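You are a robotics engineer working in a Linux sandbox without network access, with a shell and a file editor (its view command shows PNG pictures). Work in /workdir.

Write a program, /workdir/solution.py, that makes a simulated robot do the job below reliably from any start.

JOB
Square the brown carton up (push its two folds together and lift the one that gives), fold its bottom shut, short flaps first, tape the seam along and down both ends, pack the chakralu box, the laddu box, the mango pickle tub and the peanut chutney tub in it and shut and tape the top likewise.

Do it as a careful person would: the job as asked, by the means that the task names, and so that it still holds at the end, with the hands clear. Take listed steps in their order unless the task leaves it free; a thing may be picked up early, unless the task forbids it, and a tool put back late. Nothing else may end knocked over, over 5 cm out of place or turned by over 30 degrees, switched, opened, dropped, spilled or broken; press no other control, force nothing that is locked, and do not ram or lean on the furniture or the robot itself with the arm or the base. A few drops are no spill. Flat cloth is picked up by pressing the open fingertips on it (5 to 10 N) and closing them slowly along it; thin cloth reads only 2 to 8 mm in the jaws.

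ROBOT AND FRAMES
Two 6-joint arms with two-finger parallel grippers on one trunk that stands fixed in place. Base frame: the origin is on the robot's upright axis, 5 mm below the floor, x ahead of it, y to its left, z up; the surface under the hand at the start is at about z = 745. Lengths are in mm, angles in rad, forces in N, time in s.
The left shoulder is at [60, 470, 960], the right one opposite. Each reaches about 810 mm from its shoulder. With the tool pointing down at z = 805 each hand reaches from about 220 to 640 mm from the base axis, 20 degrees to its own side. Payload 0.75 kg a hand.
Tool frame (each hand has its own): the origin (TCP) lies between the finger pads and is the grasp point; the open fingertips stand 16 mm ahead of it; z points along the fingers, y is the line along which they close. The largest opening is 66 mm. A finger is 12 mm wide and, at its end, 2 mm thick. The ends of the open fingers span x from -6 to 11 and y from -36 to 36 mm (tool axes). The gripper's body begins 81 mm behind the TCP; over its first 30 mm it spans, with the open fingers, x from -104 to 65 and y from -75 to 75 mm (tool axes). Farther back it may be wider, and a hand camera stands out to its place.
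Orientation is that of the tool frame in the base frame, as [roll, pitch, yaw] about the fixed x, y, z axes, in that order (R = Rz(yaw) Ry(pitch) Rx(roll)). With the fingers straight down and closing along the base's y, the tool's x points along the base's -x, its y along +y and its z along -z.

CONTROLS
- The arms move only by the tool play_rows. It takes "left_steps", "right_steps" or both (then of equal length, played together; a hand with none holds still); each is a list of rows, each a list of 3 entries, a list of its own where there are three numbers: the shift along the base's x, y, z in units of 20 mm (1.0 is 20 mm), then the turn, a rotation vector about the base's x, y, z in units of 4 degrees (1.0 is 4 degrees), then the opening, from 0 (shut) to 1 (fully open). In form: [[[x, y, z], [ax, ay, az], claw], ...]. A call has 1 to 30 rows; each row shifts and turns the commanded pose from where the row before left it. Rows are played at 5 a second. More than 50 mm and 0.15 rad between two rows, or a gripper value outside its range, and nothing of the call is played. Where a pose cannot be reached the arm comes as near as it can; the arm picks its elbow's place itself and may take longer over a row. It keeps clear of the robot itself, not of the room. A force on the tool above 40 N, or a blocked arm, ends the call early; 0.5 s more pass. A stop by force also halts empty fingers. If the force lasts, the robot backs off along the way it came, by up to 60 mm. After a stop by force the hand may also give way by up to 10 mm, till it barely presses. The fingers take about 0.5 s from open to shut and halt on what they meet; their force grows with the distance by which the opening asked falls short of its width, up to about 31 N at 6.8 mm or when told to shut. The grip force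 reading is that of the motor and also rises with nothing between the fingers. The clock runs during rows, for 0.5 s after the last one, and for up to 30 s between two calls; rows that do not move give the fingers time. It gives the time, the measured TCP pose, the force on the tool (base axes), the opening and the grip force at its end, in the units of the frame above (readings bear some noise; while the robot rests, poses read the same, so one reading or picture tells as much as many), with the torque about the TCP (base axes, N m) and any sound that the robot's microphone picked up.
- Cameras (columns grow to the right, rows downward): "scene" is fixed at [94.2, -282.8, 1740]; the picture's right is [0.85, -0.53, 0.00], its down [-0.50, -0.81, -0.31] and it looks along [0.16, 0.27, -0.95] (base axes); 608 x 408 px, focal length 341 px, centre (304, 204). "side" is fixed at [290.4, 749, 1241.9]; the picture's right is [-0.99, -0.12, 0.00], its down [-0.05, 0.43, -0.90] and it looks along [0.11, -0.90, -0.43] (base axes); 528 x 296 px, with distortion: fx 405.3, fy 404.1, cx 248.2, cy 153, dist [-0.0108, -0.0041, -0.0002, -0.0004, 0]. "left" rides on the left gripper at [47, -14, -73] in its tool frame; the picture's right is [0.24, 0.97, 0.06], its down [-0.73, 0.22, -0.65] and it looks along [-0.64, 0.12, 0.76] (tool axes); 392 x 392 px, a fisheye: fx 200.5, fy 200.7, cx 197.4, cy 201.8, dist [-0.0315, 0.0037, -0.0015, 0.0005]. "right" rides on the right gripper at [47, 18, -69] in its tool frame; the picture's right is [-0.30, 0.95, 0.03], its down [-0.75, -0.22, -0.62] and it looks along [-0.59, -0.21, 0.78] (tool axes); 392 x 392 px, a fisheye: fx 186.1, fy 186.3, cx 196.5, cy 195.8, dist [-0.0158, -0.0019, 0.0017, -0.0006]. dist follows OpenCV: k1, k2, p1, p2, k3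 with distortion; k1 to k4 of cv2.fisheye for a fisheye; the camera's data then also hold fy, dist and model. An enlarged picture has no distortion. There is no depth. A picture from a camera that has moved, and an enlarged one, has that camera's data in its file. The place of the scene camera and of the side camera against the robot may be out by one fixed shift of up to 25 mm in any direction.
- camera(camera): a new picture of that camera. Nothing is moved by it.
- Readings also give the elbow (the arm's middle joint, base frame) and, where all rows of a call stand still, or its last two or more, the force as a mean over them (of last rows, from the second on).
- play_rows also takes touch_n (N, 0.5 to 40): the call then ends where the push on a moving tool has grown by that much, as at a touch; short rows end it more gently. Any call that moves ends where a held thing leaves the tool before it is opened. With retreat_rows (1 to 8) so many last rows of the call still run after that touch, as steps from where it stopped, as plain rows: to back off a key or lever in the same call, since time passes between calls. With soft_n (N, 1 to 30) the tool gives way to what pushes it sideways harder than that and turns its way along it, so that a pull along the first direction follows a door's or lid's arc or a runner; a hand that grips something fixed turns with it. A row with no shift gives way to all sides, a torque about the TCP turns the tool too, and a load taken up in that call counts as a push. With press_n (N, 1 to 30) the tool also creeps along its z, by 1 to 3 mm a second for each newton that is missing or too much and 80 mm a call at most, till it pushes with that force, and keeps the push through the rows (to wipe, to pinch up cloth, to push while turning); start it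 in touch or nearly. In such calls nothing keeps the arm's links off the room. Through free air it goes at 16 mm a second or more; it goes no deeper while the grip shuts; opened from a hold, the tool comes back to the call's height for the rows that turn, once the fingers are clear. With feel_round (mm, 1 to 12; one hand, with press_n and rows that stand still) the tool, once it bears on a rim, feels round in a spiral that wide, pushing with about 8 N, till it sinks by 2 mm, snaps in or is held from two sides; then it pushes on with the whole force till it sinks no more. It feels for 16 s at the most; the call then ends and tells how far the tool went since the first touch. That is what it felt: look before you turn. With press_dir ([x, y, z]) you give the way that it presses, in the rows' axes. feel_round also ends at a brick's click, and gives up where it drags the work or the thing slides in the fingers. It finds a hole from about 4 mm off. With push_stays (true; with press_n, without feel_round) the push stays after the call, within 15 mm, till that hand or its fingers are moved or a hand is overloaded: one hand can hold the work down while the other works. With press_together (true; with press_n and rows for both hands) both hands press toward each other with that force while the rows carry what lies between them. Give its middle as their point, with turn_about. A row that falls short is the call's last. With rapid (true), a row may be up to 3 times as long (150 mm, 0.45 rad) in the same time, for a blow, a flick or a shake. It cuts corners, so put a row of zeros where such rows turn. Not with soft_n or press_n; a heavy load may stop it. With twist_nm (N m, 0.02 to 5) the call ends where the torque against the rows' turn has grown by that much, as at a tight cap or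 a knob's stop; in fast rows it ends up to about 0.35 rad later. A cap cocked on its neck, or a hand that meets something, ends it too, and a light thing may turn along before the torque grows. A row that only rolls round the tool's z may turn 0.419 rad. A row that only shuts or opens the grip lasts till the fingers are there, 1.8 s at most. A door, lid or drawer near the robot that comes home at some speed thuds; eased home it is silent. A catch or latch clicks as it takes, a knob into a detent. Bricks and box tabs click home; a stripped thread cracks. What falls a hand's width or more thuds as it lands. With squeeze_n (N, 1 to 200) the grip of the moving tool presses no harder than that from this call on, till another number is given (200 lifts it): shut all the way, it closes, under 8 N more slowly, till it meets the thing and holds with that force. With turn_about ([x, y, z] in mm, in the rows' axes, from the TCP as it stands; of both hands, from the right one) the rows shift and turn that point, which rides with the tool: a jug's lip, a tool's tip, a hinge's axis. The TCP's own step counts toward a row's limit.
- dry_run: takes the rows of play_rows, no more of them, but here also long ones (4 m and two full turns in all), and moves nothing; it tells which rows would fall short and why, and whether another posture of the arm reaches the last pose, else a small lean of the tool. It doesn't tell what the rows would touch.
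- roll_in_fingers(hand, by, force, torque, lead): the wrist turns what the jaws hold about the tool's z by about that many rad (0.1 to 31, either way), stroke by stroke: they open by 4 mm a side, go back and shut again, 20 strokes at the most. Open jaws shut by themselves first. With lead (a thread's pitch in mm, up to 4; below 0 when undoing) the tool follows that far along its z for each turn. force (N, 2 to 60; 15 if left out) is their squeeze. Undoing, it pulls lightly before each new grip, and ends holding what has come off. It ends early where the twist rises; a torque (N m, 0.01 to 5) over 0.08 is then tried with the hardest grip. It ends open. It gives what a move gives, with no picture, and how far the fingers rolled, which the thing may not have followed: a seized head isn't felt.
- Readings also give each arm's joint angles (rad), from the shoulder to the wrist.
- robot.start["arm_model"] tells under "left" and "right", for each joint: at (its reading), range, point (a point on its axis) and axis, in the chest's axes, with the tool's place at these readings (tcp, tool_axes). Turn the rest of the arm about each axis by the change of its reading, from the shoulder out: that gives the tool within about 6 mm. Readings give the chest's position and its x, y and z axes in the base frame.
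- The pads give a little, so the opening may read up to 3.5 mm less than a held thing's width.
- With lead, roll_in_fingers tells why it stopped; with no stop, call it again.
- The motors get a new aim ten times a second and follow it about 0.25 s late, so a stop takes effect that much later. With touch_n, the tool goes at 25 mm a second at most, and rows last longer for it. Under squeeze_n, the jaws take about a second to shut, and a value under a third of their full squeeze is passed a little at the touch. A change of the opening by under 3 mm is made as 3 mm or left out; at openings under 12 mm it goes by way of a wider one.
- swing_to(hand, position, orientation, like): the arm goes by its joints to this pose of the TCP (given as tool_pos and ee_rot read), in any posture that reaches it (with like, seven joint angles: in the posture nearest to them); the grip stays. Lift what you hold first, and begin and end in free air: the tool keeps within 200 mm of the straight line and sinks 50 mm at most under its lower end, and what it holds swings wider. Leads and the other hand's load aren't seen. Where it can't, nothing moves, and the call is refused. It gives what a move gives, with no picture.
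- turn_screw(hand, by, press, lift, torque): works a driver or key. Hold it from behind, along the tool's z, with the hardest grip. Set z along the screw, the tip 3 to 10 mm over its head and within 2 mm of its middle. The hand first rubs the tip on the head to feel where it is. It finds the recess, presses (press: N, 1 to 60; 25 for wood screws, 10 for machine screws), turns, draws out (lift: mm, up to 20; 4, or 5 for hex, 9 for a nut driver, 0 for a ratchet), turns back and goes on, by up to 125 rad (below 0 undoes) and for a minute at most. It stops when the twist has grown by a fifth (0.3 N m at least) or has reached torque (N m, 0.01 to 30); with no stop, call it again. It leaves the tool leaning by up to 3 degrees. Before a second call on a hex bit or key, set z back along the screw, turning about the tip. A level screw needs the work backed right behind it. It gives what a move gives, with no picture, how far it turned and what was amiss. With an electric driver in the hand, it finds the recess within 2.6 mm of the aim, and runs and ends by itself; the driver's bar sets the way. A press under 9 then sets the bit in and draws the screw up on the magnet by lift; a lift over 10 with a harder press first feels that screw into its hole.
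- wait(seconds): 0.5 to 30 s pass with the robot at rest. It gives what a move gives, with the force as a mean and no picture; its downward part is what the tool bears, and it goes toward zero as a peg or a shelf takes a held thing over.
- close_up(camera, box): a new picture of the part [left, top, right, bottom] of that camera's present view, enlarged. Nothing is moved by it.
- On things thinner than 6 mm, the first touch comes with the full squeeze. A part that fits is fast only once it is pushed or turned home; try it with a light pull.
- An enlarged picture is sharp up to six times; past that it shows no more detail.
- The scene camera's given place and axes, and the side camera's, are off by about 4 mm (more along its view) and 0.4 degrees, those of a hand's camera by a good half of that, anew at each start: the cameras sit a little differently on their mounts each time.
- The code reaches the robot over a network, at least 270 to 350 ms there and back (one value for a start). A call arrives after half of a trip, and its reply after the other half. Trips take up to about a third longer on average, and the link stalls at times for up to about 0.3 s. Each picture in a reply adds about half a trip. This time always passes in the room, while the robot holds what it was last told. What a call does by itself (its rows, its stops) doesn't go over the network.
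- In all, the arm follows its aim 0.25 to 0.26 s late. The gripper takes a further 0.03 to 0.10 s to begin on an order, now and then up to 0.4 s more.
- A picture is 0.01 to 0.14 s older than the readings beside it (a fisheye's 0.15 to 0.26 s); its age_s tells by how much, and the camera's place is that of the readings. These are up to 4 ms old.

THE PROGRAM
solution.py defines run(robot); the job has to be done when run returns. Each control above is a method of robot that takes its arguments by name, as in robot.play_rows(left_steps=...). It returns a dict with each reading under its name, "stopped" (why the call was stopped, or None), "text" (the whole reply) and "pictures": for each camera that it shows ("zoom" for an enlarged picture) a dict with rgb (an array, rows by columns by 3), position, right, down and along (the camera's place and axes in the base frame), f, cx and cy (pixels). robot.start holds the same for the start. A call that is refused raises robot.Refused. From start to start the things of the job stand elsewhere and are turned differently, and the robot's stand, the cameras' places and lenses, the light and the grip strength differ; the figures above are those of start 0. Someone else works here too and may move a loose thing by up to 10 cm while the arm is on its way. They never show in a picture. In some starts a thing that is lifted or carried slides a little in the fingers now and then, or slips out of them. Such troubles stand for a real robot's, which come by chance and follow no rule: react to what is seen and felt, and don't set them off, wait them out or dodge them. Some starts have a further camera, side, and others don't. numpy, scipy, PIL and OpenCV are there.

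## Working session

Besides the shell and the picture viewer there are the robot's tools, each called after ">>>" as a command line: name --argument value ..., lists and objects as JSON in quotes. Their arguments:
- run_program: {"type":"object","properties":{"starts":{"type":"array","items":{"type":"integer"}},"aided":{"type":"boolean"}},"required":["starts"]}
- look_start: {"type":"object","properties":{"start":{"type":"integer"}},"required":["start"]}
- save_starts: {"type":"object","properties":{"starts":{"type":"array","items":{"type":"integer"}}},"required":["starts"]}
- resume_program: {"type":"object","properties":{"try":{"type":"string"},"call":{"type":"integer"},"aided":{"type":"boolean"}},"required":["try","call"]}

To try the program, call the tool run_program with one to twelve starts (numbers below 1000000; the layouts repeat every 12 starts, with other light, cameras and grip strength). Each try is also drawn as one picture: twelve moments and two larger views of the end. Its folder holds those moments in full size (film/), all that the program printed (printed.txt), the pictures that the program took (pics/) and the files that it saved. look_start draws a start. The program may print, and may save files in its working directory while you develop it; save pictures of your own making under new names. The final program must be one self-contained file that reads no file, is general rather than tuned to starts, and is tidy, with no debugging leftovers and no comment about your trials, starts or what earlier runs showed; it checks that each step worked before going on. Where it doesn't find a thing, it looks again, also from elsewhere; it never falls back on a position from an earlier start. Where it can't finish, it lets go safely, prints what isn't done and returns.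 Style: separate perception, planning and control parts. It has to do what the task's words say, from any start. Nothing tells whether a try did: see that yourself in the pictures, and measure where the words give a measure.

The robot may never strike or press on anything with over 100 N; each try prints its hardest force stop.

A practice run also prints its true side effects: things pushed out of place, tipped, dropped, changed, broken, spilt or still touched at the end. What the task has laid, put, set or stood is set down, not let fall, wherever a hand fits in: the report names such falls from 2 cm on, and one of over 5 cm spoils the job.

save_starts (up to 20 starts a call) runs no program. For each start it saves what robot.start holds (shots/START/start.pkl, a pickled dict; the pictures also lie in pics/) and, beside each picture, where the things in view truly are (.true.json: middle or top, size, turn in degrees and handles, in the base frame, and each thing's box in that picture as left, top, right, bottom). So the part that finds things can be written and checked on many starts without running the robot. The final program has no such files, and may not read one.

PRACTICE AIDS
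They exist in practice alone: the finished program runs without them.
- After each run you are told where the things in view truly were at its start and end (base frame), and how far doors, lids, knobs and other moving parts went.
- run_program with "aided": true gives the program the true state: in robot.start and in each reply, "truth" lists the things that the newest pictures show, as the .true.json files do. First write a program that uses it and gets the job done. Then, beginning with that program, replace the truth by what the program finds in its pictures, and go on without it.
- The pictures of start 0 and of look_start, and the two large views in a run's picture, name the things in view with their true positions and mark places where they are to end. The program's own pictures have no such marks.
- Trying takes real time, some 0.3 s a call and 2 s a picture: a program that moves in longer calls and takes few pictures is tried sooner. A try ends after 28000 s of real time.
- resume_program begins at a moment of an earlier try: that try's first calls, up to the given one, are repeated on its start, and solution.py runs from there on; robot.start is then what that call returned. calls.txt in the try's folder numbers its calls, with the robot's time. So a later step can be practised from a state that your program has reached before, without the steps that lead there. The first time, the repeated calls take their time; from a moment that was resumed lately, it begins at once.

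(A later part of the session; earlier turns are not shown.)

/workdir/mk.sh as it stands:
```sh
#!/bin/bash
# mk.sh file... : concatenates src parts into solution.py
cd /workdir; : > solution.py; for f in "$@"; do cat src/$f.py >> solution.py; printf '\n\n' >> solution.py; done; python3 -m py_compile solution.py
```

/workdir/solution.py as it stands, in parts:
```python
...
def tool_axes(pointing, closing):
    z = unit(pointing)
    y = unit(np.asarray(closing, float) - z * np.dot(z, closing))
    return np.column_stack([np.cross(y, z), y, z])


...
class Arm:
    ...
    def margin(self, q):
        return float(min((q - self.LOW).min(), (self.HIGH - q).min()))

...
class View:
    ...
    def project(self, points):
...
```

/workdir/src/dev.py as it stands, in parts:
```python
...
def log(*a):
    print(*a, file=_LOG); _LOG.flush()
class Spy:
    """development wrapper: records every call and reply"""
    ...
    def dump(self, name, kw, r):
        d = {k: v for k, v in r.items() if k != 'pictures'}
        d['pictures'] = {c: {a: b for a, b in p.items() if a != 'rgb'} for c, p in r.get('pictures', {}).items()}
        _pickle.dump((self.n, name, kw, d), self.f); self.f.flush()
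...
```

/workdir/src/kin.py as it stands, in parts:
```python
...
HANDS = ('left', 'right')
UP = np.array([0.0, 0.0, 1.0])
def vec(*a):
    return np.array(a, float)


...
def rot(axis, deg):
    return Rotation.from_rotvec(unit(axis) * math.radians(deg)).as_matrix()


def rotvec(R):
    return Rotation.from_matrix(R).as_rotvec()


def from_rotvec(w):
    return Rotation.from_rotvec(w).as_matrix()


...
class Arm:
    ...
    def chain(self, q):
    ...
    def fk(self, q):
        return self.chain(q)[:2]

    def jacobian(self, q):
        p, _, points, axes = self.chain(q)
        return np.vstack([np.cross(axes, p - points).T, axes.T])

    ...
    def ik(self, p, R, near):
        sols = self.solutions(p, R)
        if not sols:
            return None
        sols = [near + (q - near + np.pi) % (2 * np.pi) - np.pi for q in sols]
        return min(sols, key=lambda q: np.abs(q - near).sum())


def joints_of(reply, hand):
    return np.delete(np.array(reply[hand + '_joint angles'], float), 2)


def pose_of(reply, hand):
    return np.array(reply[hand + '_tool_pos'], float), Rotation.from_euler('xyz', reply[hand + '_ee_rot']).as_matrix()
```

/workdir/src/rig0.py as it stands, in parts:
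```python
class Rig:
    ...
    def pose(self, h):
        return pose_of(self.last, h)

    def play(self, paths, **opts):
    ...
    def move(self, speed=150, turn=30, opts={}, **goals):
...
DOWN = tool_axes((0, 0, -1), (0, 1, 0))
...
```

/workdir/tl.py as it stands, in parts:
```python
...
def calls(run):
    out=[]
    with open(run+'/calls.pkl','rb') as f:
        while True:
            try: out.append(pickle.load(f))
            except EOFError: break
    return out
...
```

```bash
cd /workdir; cat > cal2.py <<'EOF'
from tl import *
from scipy.optimize import least_squares
out=pickle.load(open('cal.pkl','rb'))
def grav(A,q):
    p,R,pts,ax=A.chain(q)
    m=[(0.8,(pts[1]+pts[2]*2)/3,2),(0.7,(pts[2]+pts[3])/2,3),(0.9,pts[3]+R[:,2]*90-R[:,0]*12,6)]
    t=np.zeros(6)
    for mass,c,n in m: t[:n]+=(np.cross(c-pts,[0,0,-9.81e-3*mass])*ax).sum(1)[:n]
    return t
for (run,h),D in out.items():
    A=Arm(h); print(run,h)
    for name,use in (('off+cam',range(12)),('+sag',range(18)),('+base',range(21)),('+sag+backlash',list(range(18))+list(range(21,27))),('all',range(27))):
        use=list(use)
        def res(y,show=False):
            x=np.zeros(27); x[use]=y; rs=[]
            for d in D:
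                g=grav(A,d['q'])
                p0,R0=A.fk(d['q']); p,R=A.fk(d['q']+np.radians(x[:6]+x[12:18]*g+x[21:27]*np.tanh(g/0.05))); p=p+x[18:21]
                dR=R@R0.T; tp=d['tp']+p-p0; tR=dR@d['tR']
                Rc=tR@from_rotvec(np.radians(x[9:12]))@d['tR'].T
                rs.append(np.r_[tp+tR@x[6:9]-(d['tp']+d['dt']),3*np.degrees(rotvec(Rc@from_rotvec(np.radians(d['x'][3:])).T))])
            if show: return np.array(rs),x
            return np.r_[np.ravel(rs),x[9:12]/0.3,x/20]
        r=least_squares(res,np.zeros(len(use)),loss='soft_l1'); rs,x=res(r.x,True)
        print('  ',name.ljust(14),'res',(1.48*np.median(np.abs(rs),0)),'off',x[:6],'cam',x[6:12],'sag',x[13:18],'base',x[18:21],'bl',x[22:])
EOF
python3 cal2.py
```

```text
runs/005_start6 left
   off+cam        res [0.8 1.2 0.4 0.6 0.5 0.3] off [ 0.2  0.5 -0.9 -0.3  1.   3.5] cam [-2.4  1.6 -2.1 -0.1  0.  -0. ] sag [0. 0. 0. 0. 0.] base [0. 0. 0.] bl [0. 0. 0. 0. 0.]
   +sag           res [0.8 1.  0.5 0.6 0.5 0.3] off [ 0.2  0.7 -4.7 -0.3  0.9  3.5] cam [-2.4  1.5 -2.7 -0.1  0.  -0. ] sag [-0.   1.1 -0.3 -0.2 -0. ] base [0. 0. 0.] bl [0. 0. 0. 0. 0.]
   +base          res [1.  1.2 0.6 0.6 0.5 0.4] off [-0.   1.6 -5.3 -0.3  0.7  3.3] cam [-2.5  1.5 -0.4 -0.   0.  -0. ] sag [-0.1  1.2 -0.1 -0.3 -1.7] base [-2.4  0.1  5.7] bl [0. 0. 0. 0. 0.]
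   +sag+backlash  res [0.8 1.  0.5 0.6 0.5 0.2] off [ 0.2  0.4 -2.4 -0.3  0.9  3.5] cam [-2.4  1.5 -2.7 -0.1  0.  -0. ] sag [-0.   1.1 -0.3 -0.1 -4.2] base [0. 0. 0.] bl [ 0.4 -2.4 -0.  -0.   0.3]
   all            res [1.  1.1 0.6 0.7 0.5 0.3] off [-0.   0.8 -2.7 -0.3  0.7  3.3] cam [-2.5  1.6 -0.3 -0.   0.  -0. ] sag [-0.1  1.2 -0.   0.1 -6.4] base [-2.4  0.2  6. ] bl [ 0.8 -2.7 -0.  -0.1  0.3]
runs/005_start6 right
   off+cam        res [0.4 0.6 0.6 0.3 0.4 0.3] off [ 0.7  0.7 -1.1 -2.2  1.2 -1.2] cam [ 1.2  4.  -1.1  0.  -0.  -0. ] sag [0. 0. 0. 0. 0.] base [0. 0. 0.] bl [0. 0. 0. 0. 0.]
   +sag           res [0.4 0.7 0.3 0.3 0.4 0.3] off [ 0.7  1.3 -0.9 -2.2  1.1 -1.2] cam [ 1.4  4.1 -1.8  0.  -0.  -0. ] sag [-0.1 -0.1 -0.3 -0.1 -0.8] base [0. 0. 0.] bl [0. 0. 0. 0. 0.]
   +base          res [0.4 0.5 0.3 0.2 0.3 0.4] off [ 0.6  1.  -0.8 -2.2  1.4 -1.3] cam [ 1.3  4.2 -3.   0.  -0.  -0. ] sag [-0.  -0.1 -0.4 -0.1  0.7] base [-0.5  1.  -3. ] bl [0. 0. 0. 0. 0.]
   +sag+backlash  res [0.3 0.7 0.3 0.3 0.3 0.3] off [ 0.7  0.6 -0.4 -2.2  1.1 -1.2] cam [ 1.4  4.1 -1.8  0.   0.  -0. ] sag [-0.1 -0.1 -0.3 -0.2  0.8] base [0. 0. 0.] bl [ 0.6 -0.4 -0.   0.1 -0.1]
   all            res [0.4 0.5 0.3 0.2 0.3 0.4] off [ 0.6  0.5 -0.3 -2.2  1.3 -1.3] cam [ 1.4  4.2 -3.1  0.  -0.  -0. ] sag [-0.  -0.1 -0.4 -0.3  1.4] base [-0.5  1.1 -3.1] bl [ 0.5 -0.3  0.   0.1 -0. ]
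runs/005_start4 left
   off+cam        res [0.8 1.6 0.9 0.5 0.6 0.6] off [-0.5  1.5 -2.  -0.3  2.5 -1.1] cam [ 3.2 -2.4 -7.6  0.1  0.3  0. ] sag [0. 0. 0. 0. 0.] base [0. 0. 0.] bl [0. 0. 0. 0. 0.]
   +sag           res [0.7 1.5 0.5 0.7 0.5 0.3] off [-0.5  2.4 -0.9 -0.3  2.4 -1.2] cam [ 3.6 -2.4 -8.5  0.1  0.3 -0. ] sag [-0.1 -0.3 -1.   0.2  6.1] base [0. 0. 0.] bl [0. 0. 0. 0. 0.]
   +base          res [0.6 0.6 0.4 0.4 0.3 0.4] off [-0.1  0.5  0.7 -0.3  1.8 -0.8] cam [ 3.4 -2.5 -5.9  0.1  0.3  0. ] sag [-0.  -0.2 -0.1  0.3  1.7] base [ 6.4 -1.   1.8] bl [0. 0. 0. 0. 0.]
   +sag+backlash  res [0.6 1.6 0.5 0.7 0.4 0.4] off [-0.5  1.2 -0.4 -0.3  2.5 -1.2] cam [ 3.4 -2.4 -8.3  0.1  0.3 -0. ] sag [-0.1 -0.4 -1.6  0.8  0.5] base [0. 0. 0.] bl [ 1.2 -0.4  0.1 -0.1  0.4]
   all            res [0.6 0.7 0.5 0.4 0.3 0.3] off [-0.1  0.2  0.4 -0.2  1.8 -0.8] cam [ 3.4 -2.5 -6.   0.1  0.3  0. ] sag [ 0.  -0.3 -0.5  0.1 -1.5] base [ 6.5 -1.2  1.4] bl [0.2 0.4 0.1 0.1 0.2]
runs/005_start4 right
   off+cam        res [0.7 0.7 0.5 0.4 0.4 0.3] off [-0.4  0.  -0.  -0.   0.5  0.3] cam [-2.2  2.1  1.8 -0.  -0.1 -0. ] sag [0. 0. 0. 0. 0.] base [0. 0. 0.] bl [0. 0. 0. 0. 0.]
   +sag           res [0.5 0.6 0.3 0.4 0.4 0.3] off [-0.4  0.4  0.5 -0.   0.4  0.3] cam [-1.9  2.2  1.1 -0.  -0.1 -0. ] sag [-0.  -0.2 -0.5  0.1 -1.4] base [0. 0. 0.] bl [0. 0. 0. 0. 0.]
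   +base          res [0.5 0.4 0.3 0.4 0.5 0.3] off [-0.  -0.4  0.9 -0.1  0.6  0.7] cam [-1.7  2.3 -0.2 -0.  -0.2 -0. ] sag [ 0.  -0.2 -0.5  0.  -0.5] base [ 3.7 -0.8 -4.1] bl [0. 0. 0. 0. 0.]
   +sag+backlash  res [0.6 0.6 0.3 0.4 0.4 0.3] off [-0.4  0.2  0.2 -0.   0.5  0.3] cam [-1.9  2.2  1.1 -0.  -0.1 -0. ] sag [-0.  -0.1 -0.6  0.5  1.2] base [0. 0. 0.] bl [ 0.2  0.2  0.  -0.1 -0.2]
   all            res [0.4 0.4 0.3 0.4 0.4 0.3] off [-0.  -0.2  0.5 -0.1  0.6  0.7] cam [-1.8  2.4 -0.2 -0.  -0.2 -0. ] sag [ 0.  -0.2 -0.6  0.1  0.9] base [ 3.7 -0.8 -4.2] bl [-0.2  0.5  0.  -0.  -0.1]
runs/005_start11 left
   off+cam        res [0.7 1.  0.7 0.6 0.7 0.4] off [ 0.4 -0.2  0.5  0.  -1.3 -3.2] cam [ 1.6 -0.3 -1.9  0.2 -0.2 -0. ] sag [0. 0. 0. 0. 0.] base [0. 0. 0.] bl [0. 0. 0. 0. 0.]
   +sag           res [0.6 1.1 0.5 0.5 0.5 0.3] off [ 0.4 -0.7  1.   0.1 -1.3 -3.2] cam [ 1.6 -0.3 -1.1  0.2 -0.2 -0. ] sag [ 0.  -0.1  0.4  0.  -0.6] base [0. 0. 0.] bl [0. 0. 0. 0. 0.]
   +base          res [0.7 0.7 0.4 0.4 0.4 0.2] off [ 0.  -0.1  0.4  0.1 -1.1 -3.6] cam [ 1.6 -0.3 -1.4  0.2 -0.2 -0. ] sag [ 0.  -0.1  0.2  0.1  0.5] base [-4.  -1.1  0.2] bl [0. 0. 0. 0. 0.]
   +sag+backlash  res [0.7 1.  0.5 0.6 0.5 0.3] off [ 0.4 -0.4  0.6  0.1 -1.4 -3.2] cam [ 1.6 -0.3 -1.2  0.2 -0.2 -0. ] sag [ 0.  -0.2  0.3 -0.2 -3.2] base [0. 0. 0.] bl [-0.4  0.6  0.   0.2  0.1]
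   all            res [0.7 0.7 0.4 0.4 0.4 0.2] off [ 0.  -0.   0.3  0.1 -1.2 -3.6] cam [ 1.6 -0.3 -1.4  0.2 -0.2 -0. ] sag [ 0.  -0.2  0.1 -0.  -1.1] base [-3.9 -1.2  0.1] bl [-0.   0.3  0.   0.1  0.1]
runs/005_start11 right
   off+cam        res [1.1 1.1 0.7 0.5 0.4 0.4] off [ 0.  -0.7  1.1  0.7 -1.4  1.3] cam [ 1.9  1.1 -0.9 -0.   0.  -0. ] sag [0. 0. 0. 0. 0.] base [0. 0. 0.] bl [0. 0. 0. 0. 0.]
   +sag           res [0.9 0.9 0.6 0.7 0.4 0.3] off [ 0.  -1.3  0.2  0.8 -1.3  1.3] cam [ 1.6  0.9 -0.3 -0.  -0.  -0. ] sag [ 0.1  0.3  0.4 -0.7 -1.9] base [0. 0. 0.] bl [0. 0. 0. 0. 0.]
   +base          res [0.6 0.7 0.7 0.5 0.4 0.4] off [ 0.1 -0.6 -0.   0.7 -0.9  1.4] cam [ 1.9  0.6 -1.6 -0.1  0.  -0. ] sag [ 0.   0.   0.  -0.1  0.9] base [-1.6 -2.5 -2.7] bl [0. 0. 0. 0. 0.]
   +sag+backlash  res [0.9 0.8 0.6 0.8 0.5 0.3] off [ 0.  -0.6  0.1  0.8 -1.3  1.3] cam [ 1.6  0.8 -0.3 -0.  -0.  -0. ] sag [ 0.1  0.3  0.4 -0.9  1.9] base [0. 0. 0.] bl [-0.6  0.1  0.   0.1 -0.2]
   all            res [0.5 0.7 0.7 0.5 0.4 0.3] off [ 0.1 -0.3 -0.   0.7 -0.9  1.4] cam [ 1.9  0.6 -1.6 -0.1  0.  -0. ] sag [ 0.   0.   0.  -0.2  9. ] base [-1.6 -2.5 -2.9] bl [-0.3 -0.  -0.   0.  -0.5]
```

```bash
cd /workdir
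cat > /tmp/t.py <<'EOF'
import os; os.chdir('/workdir'); import sys; sys.path.insert(0,'.')
from tl import *
exec(open('cal2.py').read().split('for (run,h)')[0])
np.set_printoptions(precision=2)
for run in ('runs/005_start11','runs/005_start4','runs/005_start6'):
  C=calls(run)
  for h in HANDS:
    A=Arm(h); p,R=pose_of(C[0][3],h); qc=A.ik(p,R,joints_of(C[0][3],h)); rows=[]
    for i,(n,name,kw,r) in enumerate(C):
        if name=='play_rows' and h+'_steps' in kw:
            for s,w,g in kw[h+'_steps']: p=p+20*np.array(s); R=from_rotvec(np.radians(4*np.array(w)))@R
            mv=r
        if name=='wait' and C[i+1][2]['camera']==h:
            q=joints_of(r,h); q1=A.ik(p,R,q); rows.append((np.degrees(q-q1),np.degrees(q1-qc),grav(A,q),np.degrees(q-joints_of(mv,h)),np.degrees(q))); qc=q1
    E,Dq,G,Cr,Q=map(np.array,zip(*rows))
    o=[]
    for j in range(6):
        k=np.abs(Dq[:,j])>4
        X=np.column_stack([np.ones(k.sum()),np.sign(Dq[k,j])]); c=np.linalg.lstsq(X,E[k,j],rcond=None)[0]; o.append(f'{c[0]:.2f}{c[1]:+.2f}s ({np.std(X@c-E[k,j]):.2f})')
    print(run[-7:],h[0],' | '.join(o),'creep',np.abs(Cr).mean(0))
    if run.endswith('11') and h=='right':
        for e,d,g in list(zip(E,Dq,G))[:12]: print(e,d.round(),g)
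EOF
python3 /tmp/t.py
```

```text
start11 l -0.06-0.15s (0.35) | 1.31-0.97s (1.20) | -0.57-0.35s (2.38) | 0.37-0.43s (0.82) | 0.73-0.74s (2.00) | 0.52+0.41s (1.65) creep [0.03 0.09 0.21 0.1  0.18 0.11]
start11 r -0.12-0.25s (0.29) | 1.60-1.00s (1.09) | -1.32+0.18s (1.83) | 0.52-0.08s (1.00) | 1.56-0.20s (1.69) | -0.36+0.22s (0.95) creep [0.02 0.09 0.17 0.12 0.13 0.12]
[-0.43  1.08 -2.34  0.97  3.24 -0.47] [  -2.   35.  -39.    2.   -5. -129.] [ 0.    9.41  3.78 -0.15  0.1  -0.01]
[-0.35  3.95 -3.34  0.85  3.65 -0.15] [  1.  -7.   9.  -4.  -6. -22.] [ 0.    9.15  3.73 -0.09  0.08 -0.01]
[-0.03  0.86 -1.45 -0.54  0.57 -1.38] [ 12.  14. -37. -22.  29. 195.] [0.   9.54 3.55 0.4  0.07 0.01]
[-0.22  3.74 -2.98  0.76  2.78 -0.1 ] [ -14.  -21.   36.   25.  -16. -168.] [ 0.    8.72  3.75 -0.12  0.07 -0.  ]
[ 0.66  1.82 -0.25 -1.55  0.63  1.56] [ -4. -14.  42.  -4. -42. 193.] [0.   7.1  3.44 0.12 0.19 0.03]
[ 0.32  1.65 -0.18 -1.49  0.6   1.57] [  9.  -3.   4. -10.  -0.  -1.] [0.   6.8  3.44 0.21 0.18 0.04]
[-0.13  1.23 -1.59  0.83  3.11 -0.57] [  -2.    0.   -6.   15.    4. -219.] [ 0.    7.    3.65 -0.12  0.23 -0.03]
[-0.47 -0.92  1.43  0.67 -0.93 -0.84] [ 12.  22. -36. -26.  25. 139.] [ 0.    8.86  3.88  0.35  0.2  -0.02]
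[ 0.   -0.51  1.18  0.31 -0.87  0.04] [-25.  11. -21.  32.  10.  -6.] [ 0.    9.6   3.9  -0.05  0.22  0.02]
[-0.55  3.22 -1.83  1.08  2.47 -0.59] [  6. -10.  24.   4. -22. -99.] [ 0.    9.15  3.84 -0.24  0.23 -0.01]
[-0.06  1.83  0.5   0.73 -0.26 -0.55] [-17.  -9.  12.  22.   9.  64.] [ 0.    8.31  3.73 -0.39  0.1   0.06]
[-0.38  1.64  0.07  0.9   0.05 -0.72] [ 19. -16.  18. -28. -21.  30.] [ 0.    7.04  3.94 -0.01  0.41  0.03]
_start4 l 0.07-0.06s (0.25) | 1.08-0.94s (1.03) | -0.26+0.11s (1.81) | 0.06-0.21s (0.85) | 0.63-0.19s (1.66) | 0.23+0.10s (0.45) creep [0.03 0.05 0.17 0.09 0.09 0.12]
_start4 r 1.42-0.15s (0.74) | 0.46-1.33s (1.26) | 1.47-0.97s (2.59) | 0.84-0.14s (1.36) | -0.90+0.36s (2.11) | 41.97+2.85s (28.79) creep [0.03 0.04 0.09 0.08 0.08 0.12]
_start6 l -0.08-0.03s (0.24) | 1.25-0.78s (0.94) | -0.67+0.19s (1.75) | 0.19-0.03s (0.78) | 1.02-0.04s (1.66) | 0.00+0.14s (0.46) creep [0.04 0.08 0.16 0.11 0.08 0.18]
_start6 r -0.44-0.26s (0.27) | 1.95-0.90s (1.23) | 0.16+0.29s (2.35) | 1.29-0.29s (0.77) | 0.01+0.57s (2.39) | 12.75-1.00s (10.70) creep [0.02 0.06 0.09 0.11 0.12 0.09]
```

```bash
cd /workdir; head -5 runs/005_start4/log.txt runs/005_start11/log.txt | cut -c1-300; cat > /tmp/t.py <<'EOF'
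import os; os.chdir('/workdir'); import sys; sys.path.insert(0,'.')
from tl import *
np.set_printoptions(precision=2)
for run in ('runs/005_start11',):
  C=calls(run)
  for h in HANDS[1:]:
    A=Arm(h); p,R=pose_of(C[0][3],h); qc=A.ik(p,R,joints_of(C[0][3],h)); rows=[]
    for i,(n,name,kw,r) in enumerate(C):
        if name=='play_rows' and h+'_steps' in kw:
            for s,w,g in kw[h+'_steps']: p=p+20*np.array(s); R=from_rotvec(np.radians(4*np.array(w)))@R
        if name=='wait' and C[i+1][2]['camera']==h:
            q=joints_of(r,h); q1=A.ik(p,R,q); tau=A.jacobian(q).T@np.r_[np.array(r[h+'_mean force'])/1000,r[h+'_moment']]
            print(np.degrees(q-q1),np.degrees(q1-qc).round(),tau,(pose_of(r,h)[0]-p).round()); qc=q1
EOF
python3 /tmp/t.py
```

```text
==> runs/005_start4/log.txt <==
#95 play_rows right hand out of reach, approached as far as the arm can: row 22 (row 22: the arm is stretched; short by 3.0 mm and 0.122 rad)

==> runs/005_start11/log.txt <==
#66 play_rows left hand out of reach, approached as far as the arm can: row 28 (row 28: the arm is stretched; short by 3.0 mm and 0.105 rad)
[-0.43  1.08 -2.34  0.97  3.24 -0.47] [  -2.   35.  -39.    2.   -5. -129.] [-0.08  2.13  4.86 -0.13  4.34  0.05] [-2. -4.  1.]
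[-0.35  3.95 -3.34  0.85  3.65 -0.15] [  1.  -7.   9.  -4.  -6. -22.] [-0.07 -1.37 -5.32  0.05 -4.45  0.07] [ -2.  -3. -22.]
[-0.03  0.86 -1.45 -0.54  0.57 -1.38] [ 12.  14. -37. -22.  29. 195.] [-0.84 -0.14  0.69 -0.17  1.43 -0.04] [ 1. -0.  0.]
[-0.22  3.74 -2.98  0.76  2.78 -0.1 ] [ -14.  -21.   36.   25.  -16. -168.] [ 0.15 -1.48 -5.27  0.05 -4.44 -0.  ] [ -0.   1. -19.]
[ 0.66  1.82 -0.25 -1.55  0.63  1.56] [ -4. -14.  42.  -4. -42. 193.] [ 0.34  0.44 -3.55  0.07 -2.22  0.03] [ -3.  -1. -14.]
[ 0.32  1.65 -0.18 -1.49  0.6   1.57] [  9.  -3.   4. -10.  -0.  -1.] [ 0.08  0.68 -2.74 -0.12 -1.87  0.06] [ -0.  -3. -12.]
[-0.13  1.23 -1.59  0.83  3.11 -0.57] [  -2.    0.   -6.   15.    4. -219.] [ 0.24  1.6   3.3  -0.01  1.53  0.  ] [-2. -2. -4.]
[-0.47 -0.92  1.43  0.67 -0.93 -0.84] [ 12.  22. -36. -26.  25. 139.] [-1.5   1.5   4.48  0.37  3.32  0.  ] [ 0. -3.  0.]
[ 0.   -0.51  1.18  0.31 -0.87  0.04] [-25.  11. -21.  32.  10.  -6.] [ 0.65  3.05  5.38 -0.11  4.49  0.04] [-1.  0.  0.]
[-0.55  3.22 -1.83  1.08  2.47 -0.59] [  6. -10.  24.   4. -22. -99.] [-1.01 -0.85 -4.93 -0.01 -3.95 -0.03] [ -2.  -4. -24.]
[-0.06  1.83  0.5   0.73 -0.26 -0.55] [-17.  -9.  12.  22.   9.  64.] [-1.41  0.44 -3.39  0.2  -3.01 -0.07] [ -2.  -0. -18.]
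[-0.38  1.64  0.07  0.9   0.05 -0.72] [ 19. -16.  18. -28. -21.  30.] [-0.53  0.19 -3.78  0.04 -2.42  0.03] [ -0.  -0. -14.]
[ 0.11 -0.69  0.99  0.39 -0.39 -0.06] [ -9.  14. -15.   7.  20.  -2.] [ 0.86  1.5   4.41 -0.14  2.7   0.03] [-3. -1.  2.]
[-0.52  0.22 -0.63  1.32  1.27 -0.87] [ 25.   8. -11. -30.   7. -79.] [-1.07  1.58  4.55  0.3   3.14  0.04] [-1. -3.  1.]
[ 0.15  1.48  0.77  0.44 -0.56 -0.21] [-43.  -3.  22.  71. -15.  69.] [-1.75  1.15 -2.93  0.45 -2.51 -0.05] [ -5.  -0. -16.]
[-0.44  2.61 -4.93  1.1   3.84  0.84] [ 18.  10. -48. -38.  29. -81.] [ 0.98  2.62  4.73 -0.08  4.44  0.04] [ 0. -0.  1.]
[-0.51  3.57 -2.59  0.85  2.93 -0.12] [  9.  -8.  26.  -6. -17. -11.] [-0.94 -0.95 -4.98  0.1  -3.93  0.03] [ -0.  -2. -20.]
[ 0.45  1.37 -0.04 -0.87 -0.04  0.54] [-12. -18.  30.   9. -18. 148.] [-0.27  0.37 -3.09  0.16 -2.12 -0.06] [ -2.   0. -12.]
[-0.71 -0.5  -0.15  3.19  1.02 -3.31] [ 24.  10.  -3. -50. -14. -82.] [-1.16  0.01  3.15  0.27  2.27  0.09] [-1. -5.  2.]
[-0.09  2.04 -3.99  0.41  3.78 -0.09] [ -4.  19. -46.  29.  47. -80.] [-0.03  2.67  5.21  0.03  4.3   0.03] [-1. -0.  1.]
[-0.15  2.22 -1.76  1.38  3.22 -1.51] [ -3. -34.  54.  -5. -48. -13.] [ 0.42  0.51 -3.39 -0.01 -2.11 -0.01] [ -2.  -1. -13.]
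[-0.08  1.85 -3.62  0.34  3.43  0.52] [-12.  40. -61.  31.  42.  17.] [ 2.09  2.54  4.76 -0.16  4.59 -0.04] [-2. -1.  0.]
```

```bash
cd /workdir; cat > src/e1.py <<'EOF'
def run(robot):
    robot = Spy(robot); rig = Rig(robot)
    p = vec(430, -150, 900)
    def sh(tag):
        h = 'right'; pm, R = rig.pose(h); pc, Rc = rig.cmd[h]; q = joints_of(rig.last, h); qc = rig.arm[h].ik(pc, Rc, q)
        log(tag, 'err', pm - pc, np.degrees(rotvec(R @ Rc.T)), 'dq', np.degrees(q - qc), 'F', rig.last[h + '_ft_force'])
    rig.move(right=(p, DOWN), left=(vec(330, 400, 1050), DOWN)); sh('0')
    for d in (5, 10, 15, 20, 30, 40, 35, 30, 25, 20, 10, 0):
        rig.move(right=(p + vec(0, 0, d), DOWN), speed=25); sh('z%d' % d)
    for d in (5, 10, 20, 15, 10, 0):
        rig.move(right=(p + vec(d, 0, 0), DOWN), speed=25); sh('x%d' % d)
    for a in (-40, -80, -120, -80, 0, 40, 80, 120, 0):
        rig.move(right=(p, rot(UP, a) @ DOWN)); sh('yaw%d' % a)
    for a in (2, 4, 10, 20, 40, 20, 0, -10, -20, 0):
        rig.move(right=(p, rot((0, 1, 0), -a) @ DOWN)); sh('pitch%d' % a)
    rig.move(right=(p + vec(0, 0, 60), DOWN)); sh('up')
    rig.last = robot.wait(seconds=5); sh('wait5')
    rig.last = robot.wait(seconds=20); sh('wait20')
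    rig.play({'right': [rig.cmd['right'] + (1,)] * 20}); sh('still rows')
EOF
./mk.sh kin cam dev rig0 e1
```

```text
(no output)
```

>>> run_program --starts '[11]' --aided true

```text
start 11: the program ran to its end; ended at 94 s after 42 calls; force stops 0; side effects: none; picture: runs/006_start11/film.png
truly, at the start (base frame, mm): brown carton middle [446.0, 51.0, 744.0], turned -79.0 degrees; chakralu box middle [569.0, 262.0, 762.0], turned -157.0 degrees; brown carton inside top [402.0, 43.0, 820.0], turned -79.0 degrees; laddu box middle [435.0, 315.0, 760.0], turned -155.0 degrees; mango pickle tub middle [531.0, -264.0, 761.0], turned -56.0 degrees; peanut chutney tub middle [350.0, -313.0, 761.0], turned -83.0 degrees; brown carton back bottom flap middle [386.0, -113.0, 753.0], turned to 0.0 degrees (shut 90.0, open 0.0); brown carton back wall middle [474.0, -96.0, 753.0], turned to 178.0 degrees (shut 90.0, open 0.0); brown carton left bottom flap middle [356.0, 70.0, 750.0], turned to 0.0 degrees (shut 90.0, open 0.0); brown carton front bottom flap middle [359.0, 35.0, 744.0], turned to 0.0 degrees (shut 90.0, open 0.0); brown carton left wall middle [440.0, 85.0, 750.0], turned to 2.0 degrees (shut 90.0, open 0.0); brown carton back top flap middle [561.0, -80.0, 753.0], turned to 0.0 degrees (shut 90.0, open 0.0); brown carton left top flap middle [523.0, 101.0, 750.0], turned to 0.0 degrees (shut 90.0, open 0.0); brown carton front top flap middle [533.0, 67.0, 744.0], turned to 0.0 degrees (shut 90.0, open 0.0); red tape gun middle [482.0, -432.0, 771.0], turned -3.0 degrees
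truly, at the end (base frame, mm): brown carton middle [446.0, 51.0, 744.0], turned -79.0 degrees; chakralu box middle [569.0, 262.0, 762.0], turned -157.0 degrees; brown carton inside top [402.0, 43.0, 820.0], turned -79.0 degrees; laddu box middle [435.0, 315.0, 760.0], turned -155.0 degrees; mango pickle tub middle [531.0, -264.0, 761.0], turned -56.0 degrees; peanut chutney tub middle [350.0, -313.0, 761.0], turned -83.0 degrees; brown carton back bottom flap middle [386.0, -113.0, 753.0], turned to 0.0 degrees (shut 90.0, open 0.0); brown carton back wall middle [474.0, -96.0, 753.0], turned to 178.0 degrees (shut 90.0, open 0.0); brown carton back top flap middle [561.0, -80.0, 753.0], turned to 0.0 degrees (shut 90.0, open 0.0); brown carton front bottom flap middle [359.0, 35.0, 744.0], turned to 0.0 degrees (shut 90.0, open 0.0); brown carton left bottom flap middle [356.0, 70.0, 750.0], turned to 0.0 degrees (shut 90.0, open 0.0); brown carton left wall middle [440.0, 85.0, 750.0], turned to 2.0 degrees (shut 90.0, open 0.0); brown carton front top flap middle [533.0, 67.0, 744.0], turned to 0.0 degrees (shut 90.0, open 0.0); brown carton left top flap middle [523.0, 101.0, 750.0], turned to 0.0 degrees (shut 90.0, open 0.0); red tape gun middle [482.0, -432.0, 771.0], turned -3.0 degrees
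truly, parts that move: brown carton back bottom flap turns from 90 (shut) to 0 (open) degrees: 0 at the start, 0 to 0 on the way, 0 at the end; brown carton back wall turns from 90 (shut) to 0 (open) degrees: 178 at the start, 178 to 178 on the way, 178 at the end; brown carton left bottom flap turns from 90 (shut) to 0 (open) degrees: 0 at the start, 0 to 0 on the way, 0 at the end; brown carton front bottom flap turns from 90 (shut) to 0 (open) degrees: 0 at the start, 0 to 0 on the way, 0 at the end; brown carton left wall turns from 90 (shut) to 0 (open) degrees: 2 at the start, 2 to 2 on the way, 2 at the end; brown carton back top flap turns from 90 (shut) to 0 (open) degrees: 0 at the start, 0 to 0 on the way, 0 at the end; brown carton left top flap turns from 90 (shut) to 0 (open) degrees: 0 at the start, 0 to 0 on the way, 0 at the end; brown carton front top flap turns from 90 (shut) to 0 (open) degrees: 0 at the start, 0 to 0 on the way, 0 at the end
```

```bash
cd /workdir; cat runs/006_start11/log.txt
```

```text
0 err [-3.  -1.2  2.3] [0.2 0.2 0.1] dq [ 0.1 -0.6  0.8  0.3 -0.  -0.2] F [-2.7, -3.1, 2.0]
z5 err [-3.1 -1.3 -2.7] [0.2 0.2 0.1] dq [ 0.1 -0.3  1.3  0.3 -0.8 -0.2] F [-5.7, -5.4, -1.6]
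z10 err [-2.9 -1.3 -4.5] [0.  0.4 0.1] dq [ 0.1 -0.   1.1  0.3 -0.7 -0.2] F [-7.5, -5.2, -2.3]
z15 err [-2.8 -1.3 -6.5] [-0.2  0.6  0.1] dq [ 0.1  0.2  1.   0.3 -0.7 -0.2] F [-6.7, -5.2, -4.1]
z20 err [-3.2 -1.7 -9.8] [-0.4  0.8  0.1] dq [ 0.1  0.5  1.3  0.3 -0.8 -0.2] F [-4.9, -3.5, -4.1]
z30 err [ -3.6  -1.7 -13.7] [-0.7  1.2  0.1] dq [ 0.1  1.   1.1  0.3 -0.7 -0.2] F [-1.5, -2.2, -5.1]
z40 err [ -3.   -1.2 -16.7] [-0.9  1.5  0.1] dq [ 0.1  1.4  1.   0.3 -0.6 -0.2] F [-0.2, -0.3, -5.4]
z35 err [ -2.   -0.3 -11.3] [-0.7  1.2  0.2] dq [ 0.1  1.2  0.3  0.3 -0.1 -0.2] F [8.1, 8.2, 0.4]
z30 err [-1.9 -0.1 -9.5] [-0.5  0.9  0.1] dq [ 0.1  1.   0.3  0.3 -0.2 -0.2] F [9.2, 8.7, 1.6]
z25 err [-2.  -0.5 -8.2] [-0.4  0.9  0.1] dq [ 0.1  0.8  0.5  0.3 -0.3 -0.2] F [8.8, 7.4, 1.4]
z20 err [-2.  -0.4 -5.4] [-0.2  0.7  0.1] dq [ 0.1  0.5  0.4  0.3 -0.1 -0.2] F [7.4, 8.3, 0.5]
z10 err [-1.7 -0.3 -1. ] [0.1 0.2 0.1] dq [ 0.1 -0.   0.4  0.3 -0.3 -0.2] F [5.1, 5.7, 2.2]
z0 err [-1.3  0.   4.1] [ 0.5 -0.2  0.1] dq [ 0.1 -0.6  0.4  0.3 -0.2 -0.2] F [3.3, 2.7, 3.7]
x5 err [-3.5 -0.8  2.3] [ 0.4 -0.1 -0. ] dq [ 0.1 -1.   1.3  0.3 -0.7  0. ] F [-10.6, -8.0, -1.0]
x10 err [-3.8 -1.1  2.9] [ 0.5 -0.2 -0. ] dq [ 0.1 -1.   1.4  0.3 -0.7 -0.1] F [-11.3, -8.1, -1.7]
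x20 err [-3.5 -1.   2.4] [ 0.5 -0.1  0.1] dq [ 0.1 -1.   1.4  0.3 -0.8 -0.2] F [-11.5, -9.0, -1.0]
x15 err [ 0.3 -1.4  0.9] [0.3 0.  0.1] dq [-0.3 -0.2  0.2  0.3 -0.2 -0.5] F [5.1, 3.9, 2.9]
x10 err [-0.2 -2.1 -6. ] [-0.2  0.6  0.1] dq [-0.3  0.6  0.4  0.3 -0.3 -0.5] F [9.1, 6.3, 1.5]
x0 err [ -1.4  -3.  -14.8] [-0.9  1.4 -0. ] dq [-0.2  1.6  0.4  0.3 -0.3 -0.5] F [13.0, 9.6, -2.6]
yaw-40 err [ -1.6  -3.  -15. ] [-1.4  1.   0.1] dq [ 0.1  1.6  0.4 -0.3 -0.3 -0.1] F [9.6, 7.3, -4.3]
yaw-80 err [ -3.1  -4.  -14.1] [-2.3  1.   0.1] dq [ 0.3  1.6  0.3 -1.1  0.5  0.6] F [-1.3, -1.9, -5.8]
yaw-120 err [-3.3 -2.5 -8.4] [-2.5  1.2  0.5] dq [ 0.5  1.6 -0.9 -1.1  1.8  0.3] F [-4.5, -3.9, -3.5]
yaw-80 err [ -1.8  -1.9 -10. ] [-2.2  0.8 -0.2] dq [ 0.5  1.6 -0.5 -1.2  0.9  1.1] F [10.5, 9.3, 0.3]
yaw0 err [ -3.3  -2.  -14.8] [-1.   1.4 -0.4] dq [ 0.1  1.5  0.7  0.2 -0.3  0.3] F [0.7, 0.2, -4.3]
yaw40 err [ -3.5  -2.1 -12.9] [-0.7  2.  -0.1] dq [-0.2  1.5  0.3  0.8  0.5 -0.5] F [-3.4, -2.7, -5.0]
yaw80 err [ -3.7  -2.2 -10.2] [-0.6  2.5 -0.1] dq [-0.3  1.5 -0.2  1.1  1.  -0.6] F [1.5, 1.9, -2.0]
yaw120 err [-3.  -2.7 -5.9] [-1.1  2.5 -0.6] dq [-0.3  1.5 -1.1  0.8  2.4 -0. ] F [-6.0, -5.4, -3.1]
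yaw0 err [ -2.3  -2.8 -14.3] [-0.9  1.4 -0. ] dq [-0.2  1.5  0.6  0.2 -0.3 -0.2] F [7.2, 4.7, -2.6]
pitch2 err [ -2.   -2.4 -14.1] [-0.9  1.7 -0.3] dq [-0.3  1.7  0.1  0.5  0.2 -0.2] F [12.4, 10.4, -0.4]
pitch4 err [ -1.7  -2.4 -13.6] [-0.8  1.5  0.2] dq [-0.2  1.4  0.3  0.5 -0.1 -0.7] F [12.2, 10.8, -1.0]
pitch10 err [ -2.2  -2.5 -13.3] [-0.8  1.9 -0. ] dq [-0.3  1.5  0.   0.9  0.2 -0.8] F [11.0, 10.1, -2.5]
pitch20 err [ -1.7  -2.4 -13.3] [-1.1  1.6 -0. ] dq [-0.3  1.5 -0.1  0.7  0.2 -0.7] F [10.4, 10.7, -2.9]
pitch40 err [ -1.  -3. -12.] [-0.8  1.2 -0. ] dq [-0.4  1.3  0.2  0.6 -0.4 -0.5] F [7.7, 11.2, -4.0]
pitch20 err [-3.1 -0.7  3. ] [ 0.5 -0.5  0.4] dq [ 0.2 -1.   1.3 -0.2 -0.9  0. ] F [-7.8, -8.6, -0.9]
pitch0 err [-2.9 -1.3  2.2] [ 0.3 -0.5  0.1] dq [ 0.2 -1.   1.3 -0.1 -0.7  0.1] F [-9.6, -8.6, -1.4]
pitch-10 err [-2.5 -1.6  1.7] [ 0.2 -0.7 -0.1] dq [ 0.1 -1.2  1.7 -0.2 -1.2  0. ] F [-12.4, -8.6, -1.5]
pitch-20 err [-2.5 -0.8  2.1] [ 0.1 -0.4 -0.4] dq [ 0.1 -1.   1.4 -0.  -0.8  0.2] F [-14.6, -10.0, -1.5]
pitch0 err [ -2.   -2.7 -14.6] [-0.6  1.8 -0.3] dq [-0.3  1.6  0.3  0.8 -0.  -0.5] F [12.6, 9.0, -1.0]
up err [ -1.   -1.2 -19.4] [-0.8  1.9 -0.2] dq [-0.3  1.9  0.8  0.7 -0.7 -0.2] F [0.7, 0.3, -5.4]
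wait5 err [ -1.2  -1.4 -18.9] [-0.8  1.9 -0.3] dq [-0.3  1.9  0.7  0.7 -0.5 -0.2] F [1.0, -0.6, -5.8]
wait20 err [ -0.8  -1.4 -18.7] [-0.8  1.9 -0.3] dq [-0.3  1.9  0.7  0.7 -0.5 -0.2] F [1.6, -0.1, -5.2]
still rows err [ -0.8  -1.4 -18.7] [-0.8  1.9 -0.3] dq [-0.3  1.9  0.7  0.7 -0.5 -0.2] F [0.8, 0.6, -7.1]
```

```bash
cd /workdir
cat > src/ctl.py <<'EOF'
class Failed(Exception):
    pass


class Hand:
    """One arm: its calibration, the aim in true joint angles, and the pose that the robot was last given."""
    FRICTION = np.radians([0.22, 1.3, 0.48, 0.35, 0.28, 0.22])
    SAG = np.radians([0.0, 0.25, 0.8, 0.0, -0.45, 0.0])

    def __init__(self, name, reply):
        self.name = name
        self.arm = Arm(name)
        self.offset = np.zeros(6)
        self.base = np.zeros(3)
        self.lens = np.zeros(6)
        self.read(reply)
        self.aim = self.joints.copy()
        self.told = pose_of(reply, name)
        self.grip = min(1.0, self.width / 66.0)
        self.slack = np.zeros(6)
        self.bias = self.SAG.copy()

    def read(self, reply):
        self.joints = joints_of(reply, self.name)
        fine = self.arm.ik(*pose_of(reply, self.name), self.joints)
        if fine is not None and np.abs(fine - self.joints).max() < 0.01:
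            self.joints = fine
        self.width = reply[self.name + '_gripper_width']
        self.force = np.array(reply.get(self.name + '_mean force', reply[self.name + '_ft_force']), float)

    def place(self, q):
        p, R = self.arm.fk(q)
        return p + self.base, R

    def solve(self, p, R, near=None):
        q = self.arm.ik(p - self.base, R, self.aim if near is None else near)
        return None if q is None or self.arm.margin(q - self.offset) < 0.03 else q

    @property
    def pose(self):
        return self.place(self.joints + self.offset)

    @property
    def goal(self):
        return self.place(self.aim)

    def command(self, q):
        self.slack = np.clip(self.slack + (q - self.aim) / math.radians(0.12), -1, 1)
        self.aim = q
        return self.arm.fk(q - self.offset + self.FRICTION * self.slack - self.bias)


class Rig:
    def __init__(self, robot):
        self.robot = robot
        self.left, self.right = self.hands = [Hand(h, robot.start) for h in HANDS]

    def read(self, reply):
        self.last = reply
        for hand in self.hands:
            hand.read(reply)

    def wait(self, seconds=0.5):
        self.read(self.robot.wait(seconds=seconds))

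    def play(self, paths, **options):
        """Plays lists of (true joint angles, grip), one list a hand. True if it ran to its end."""
        count = max(len(path) for path in paths.values())
        rows = {hand: [] for hand in paths}
        for i in range(count):
            steps = {}
            for hand, path in paths.items():
                q, hand.grip = path[min(i, len(path) - 1)]
                p, R = hand.command(q)
                steps[hand] = p - hand.told[0], rotvec(R @ hand.told[1].T)
                hand.told = p, R
            parts = max(1, math.ceil(max(max(np.linalg.norm(d) / 48, np.linalg.norm(w) / 0.145) for d, w in steps.values())))
            for hand, (d, w) in steps.items():
                rows[hand] += [[(d / 20 / parts).tolist(), (np.degrees(w) / 4 / parts).tolist(), float(hand.grip)]] * parts
        total = len(next(iter(rows.values())))
        size = math.ceil(total / math.ceil(total / 30))
        for i in range(0, total, size):
            self.read(self.robot.play_rows(**{hand.name + '_steps': r[i:i + size] for hand, r in rows.items()}, **options))
            if self.last['stopped'] or 'out of reach' in self.last['text']:
                for hand in paths:
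                    hand.told = pose_of(self.last, hand.name)
                    hand.aim = hand.joints + hand.offset
                return False
        return True

    def trace(self, ways, speed=120.0, turn=30.0, **options):
        """Moves the tools on straight lines through way points (place, axes[, grip]); the hands pass their points together."""
        paths = {hand: [] for hand in ways}
        state = {hand: (*hand.goal, hand.grip, hand.aim) for hand in ways}
        for i in range(max(len(w) for w in ways.values())):
            ends = {hand: w[min(i, len(w) - 1)] for hand, w in ways.items()}
            n = max(max(np.linalg.norm(e[0] - state[h][0]) / speed, np.degrees(np.linalg.norm(rotvec(e[1] @ state[h][1].T))) / turn) for h, e in ends.items())
            n = max(1, math.ceil(5 * n - 0.01))
            for hand, end in ends.items():
                p, R, grip, q = state[hand]
                grip = end[2] if len(end) > 2 else grip
                w = rotvec(end[1] @ R.T)
                for k in range(1, n + 1):
                    q = hand.solve(p + (end[0] - p) * k / n, from_rotvec(w * k / n) @ R, q)
                    if q is None:
                        raise Failed('the %s hand cannot reach %s' % (hand.name, np.round(end[0])))
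                    paths[hand].append((q, grip))
                state[hand] = end[0], end[1], grip, q
        return self.play(paths, **options)

    def move(self, goals, **options):
        return self.trace({hand: [g] for hand, g in goals.items()}, **options)

    def swing(self, goals, rate=6.0):
        """Moves by the joints to the given joint angles."""
        n = max(2, math.ceil(max(np.degrees(np.abs(q - hand.aim) * vec(1.8, 1.8, 1.4, 1, 1, 1)).max() for hand, q in goals.items()) / rate))
        return self.play({hand: [(hand.aim + (q - hand.aim) * k / n, hand.grip) for k in range(1, n + 1)] for hand, q in goals.items()})

    def settle(self, *hands, within=1.2, tries=3):
        """In free air: corrects for sag and friction till the tools are where they are meant to be."""
        for _ in range(tries):
            off = [h for h in hands if np.linalg.norm(h.pose[0] - h.goal[0]) > within or np.linalg.norm(rotvec(h.pose[1] @ h.goal[1].T)) > within / 150]
            if not off:
                return
            paths = {}
            for hand in off:
                aim, now = hand.aim, hand.joints + hand.offset
                hand.bias = hand.bias + np.clip(now - aim, -0.05, 0.05)
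                hand.aim = now
                paths[hand] = [(aim, hand.grip)] * 2
            self.play(paths)

    def jaws(self, grips, **options):
        return self.play({hand: [(hand.aim, g)] * 3 for hand, g in grips.items()}, **options)


DOWN = tool_axes((0, 0, -1), (0, 1, 0))
EOF
cat >> src/dev.py <<'EOF'
def zoom(robot, cam, p, half):
    c = robot.cams.get(cam) if cam in ('scene', 'side') else None
    if c is None:
        c = robot.camera(camera=cam)['pictures'][cam]
        c = {k: v for k, v in c.items() if k != 'rgb'} | {'shape': c['rgb'].shape}
        if cam in ('scene', 'side'): robot.cams[cam] = c
    v = View(c); u = v.project(p); r = half * v.f[0] / np.linalg.norm(p - v.origin); H, W = c['shape'][:2]
    box = [int(max(0, u[0] - r)), int(max(0, u[1] - r)), int(min(W, u[0] + r)), int(min(H, u[1] + r))]
    try:
        return View(robot.close_up(camera=cam, box=box)['pictures']['zoom'])
    except robot.Refused:
        return None
def tshow(robot, *names):
    for n in names:
        t = robot.T.get(n)
        if t: log('   ', n, '' if n in robot.fresh else '(old)', *[f'{k} {v}' for k, v in t.items() if k in ('centre', 'yaw', 'tilt', 'handles', 'now')])
def cshow(robot):
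    T = robot.T; t = T.get('brown carton', {})
    g = lambda n: ('%d' % T[n]['now'] + ('' if n in robot.fresh else '?')) if n in T else '-'
    log('    carton', '' if 'brown carton' in robot.fresh else '(old)', t.get('centre'), t.get('yaw'), t.get('tilt'), 'walls', g('left wall'), g('back wall'),
        *[e + ' ' + ' '.join(g(f'{s} {e} flap') for s in ('front', 'right', 'back', 'left')) for e in ('bottom', 'top')])
def show(rig, tag='', *hands):
    for h in hands or rig.hands:
        p, R = h.pose; pc, Rc = h.goal
        log('#%d' % rig.robot.n, tag, h.name[0], p, 'err', p - pc, np.degrees(rotvec(R @ Rc.T)), 'F', h.force, 'w', h.width)
CAL = {11: dict(left=([0, -.1, .3, .1, -1.2, -3.6], [-4, -1.1, .2]), right=([.1, -.6, 0, .7, -.9, 1.4], [-1.6, -2.5, -2.7]))}
STATE = None
def boot(robot, start=11):
    robot = Spy(robot); robot.cams = {}; rig = Rig(robot); rig.mem = {}
    if STATE:
        import base64
        s = _pickle.loads(base64.b64decode(STATE))
        for h in rig.hands: h.__dict__.update(s[h.name])
        robot.n = s['n']; robot.cams = s['cams']; robot.T = s['T'] | robot.T; rig.mem = s['mem']
    else:
        for h in rig.hands:
            h.offset = np.radians(CAL[start][h.name][0]); h.base = np.array(CAL[start][h.name][1]); h.aim = h.joints + h.offset
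        for c, p in robot.start['pictures'].items():
            if c in ('scene', 'side'): robot.cams[c] = {k: v for k, v in p.items() if k != 'rgb'} | {'shape': p['rgb'].shape}
    return robot, rig
def mark(rig, name):
    s = {h.name: {k: v for k, v in h.__dict__.items() if k != 'arm'} for h in rig.hands}
    s.update(n=rig.robot.n, cams=rig.robot.cams, T=rig.robot.T, mem=rig.mem)
    _pickle.dump(s, open('state_%s.pkl' % name, 'wb')); log('== mark', name, 'call', rig.robot.n)
EOF
cat > mk.sh <<'EOF'
#!/bin/bash
# [ST=runs/x/state_y.pkl] mk.sh part... : concatenates src parts into solution.py (ST embeds a saved state for resume_program)
cd /workdir; : > solution.py; for f in "$@"; do cat src/$f.py >> solution.py; printf '\n\n' >> solution.py; done
if [ -n "$ST" ]; then echo "STATE = '$(base64 -w0 $ST)'" >> solution.py; fi
python3 -m py_compile solution.py
EOF
cat > src/e1.py <<'EOF'
def run(robot):
    robot, rig = boot(robot); L, Rt = rig.hands
    t = robot.T['red tape gun']; g = np.array(t['centre']); G = rot(UP, t['yaw'])
    grasp = g + G @ vec(-62, -17.5, -9)
    R = G @ DOWN
    rig.move({Rt: (grasp + vec(0, 0, 70), R, 0.8), L: (vec(300, 420, 1080), DOWN)}); show(rig, 'above')
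    rig.settle(Rt); show(rig, 'settled', Rt)
    rig.move({Rt: (grasp, R, 0.8)}, speed=60); show(rig, 'down', Rt)
    rig.settle(Rt); show(rig, 'settled', Rt)
    rig.jaws({Rt: 0}); show(rig, 'shut', Rt); log(rig.last['right_grasp_force'])
    zoom(robot, 'side', grasp, 60)
    mark(rig, 'grip')
    for z in (20, 40, 80):
        rig.move({Rt: (grasp + vec(0, 0, z), R)}, speed=40); show(rig, 'up', Rt)
        zoom(robot, 'side', g + vec(0, 0, 40), 120); tshow(robot, 'red tape gun')
    rig.wait(5); tshow(robot, 'red tape gun'); show(rig, 'up', Rt)
EOF
./mk.sh kin cam model ctl dev e1
```

```text
(no output)
```

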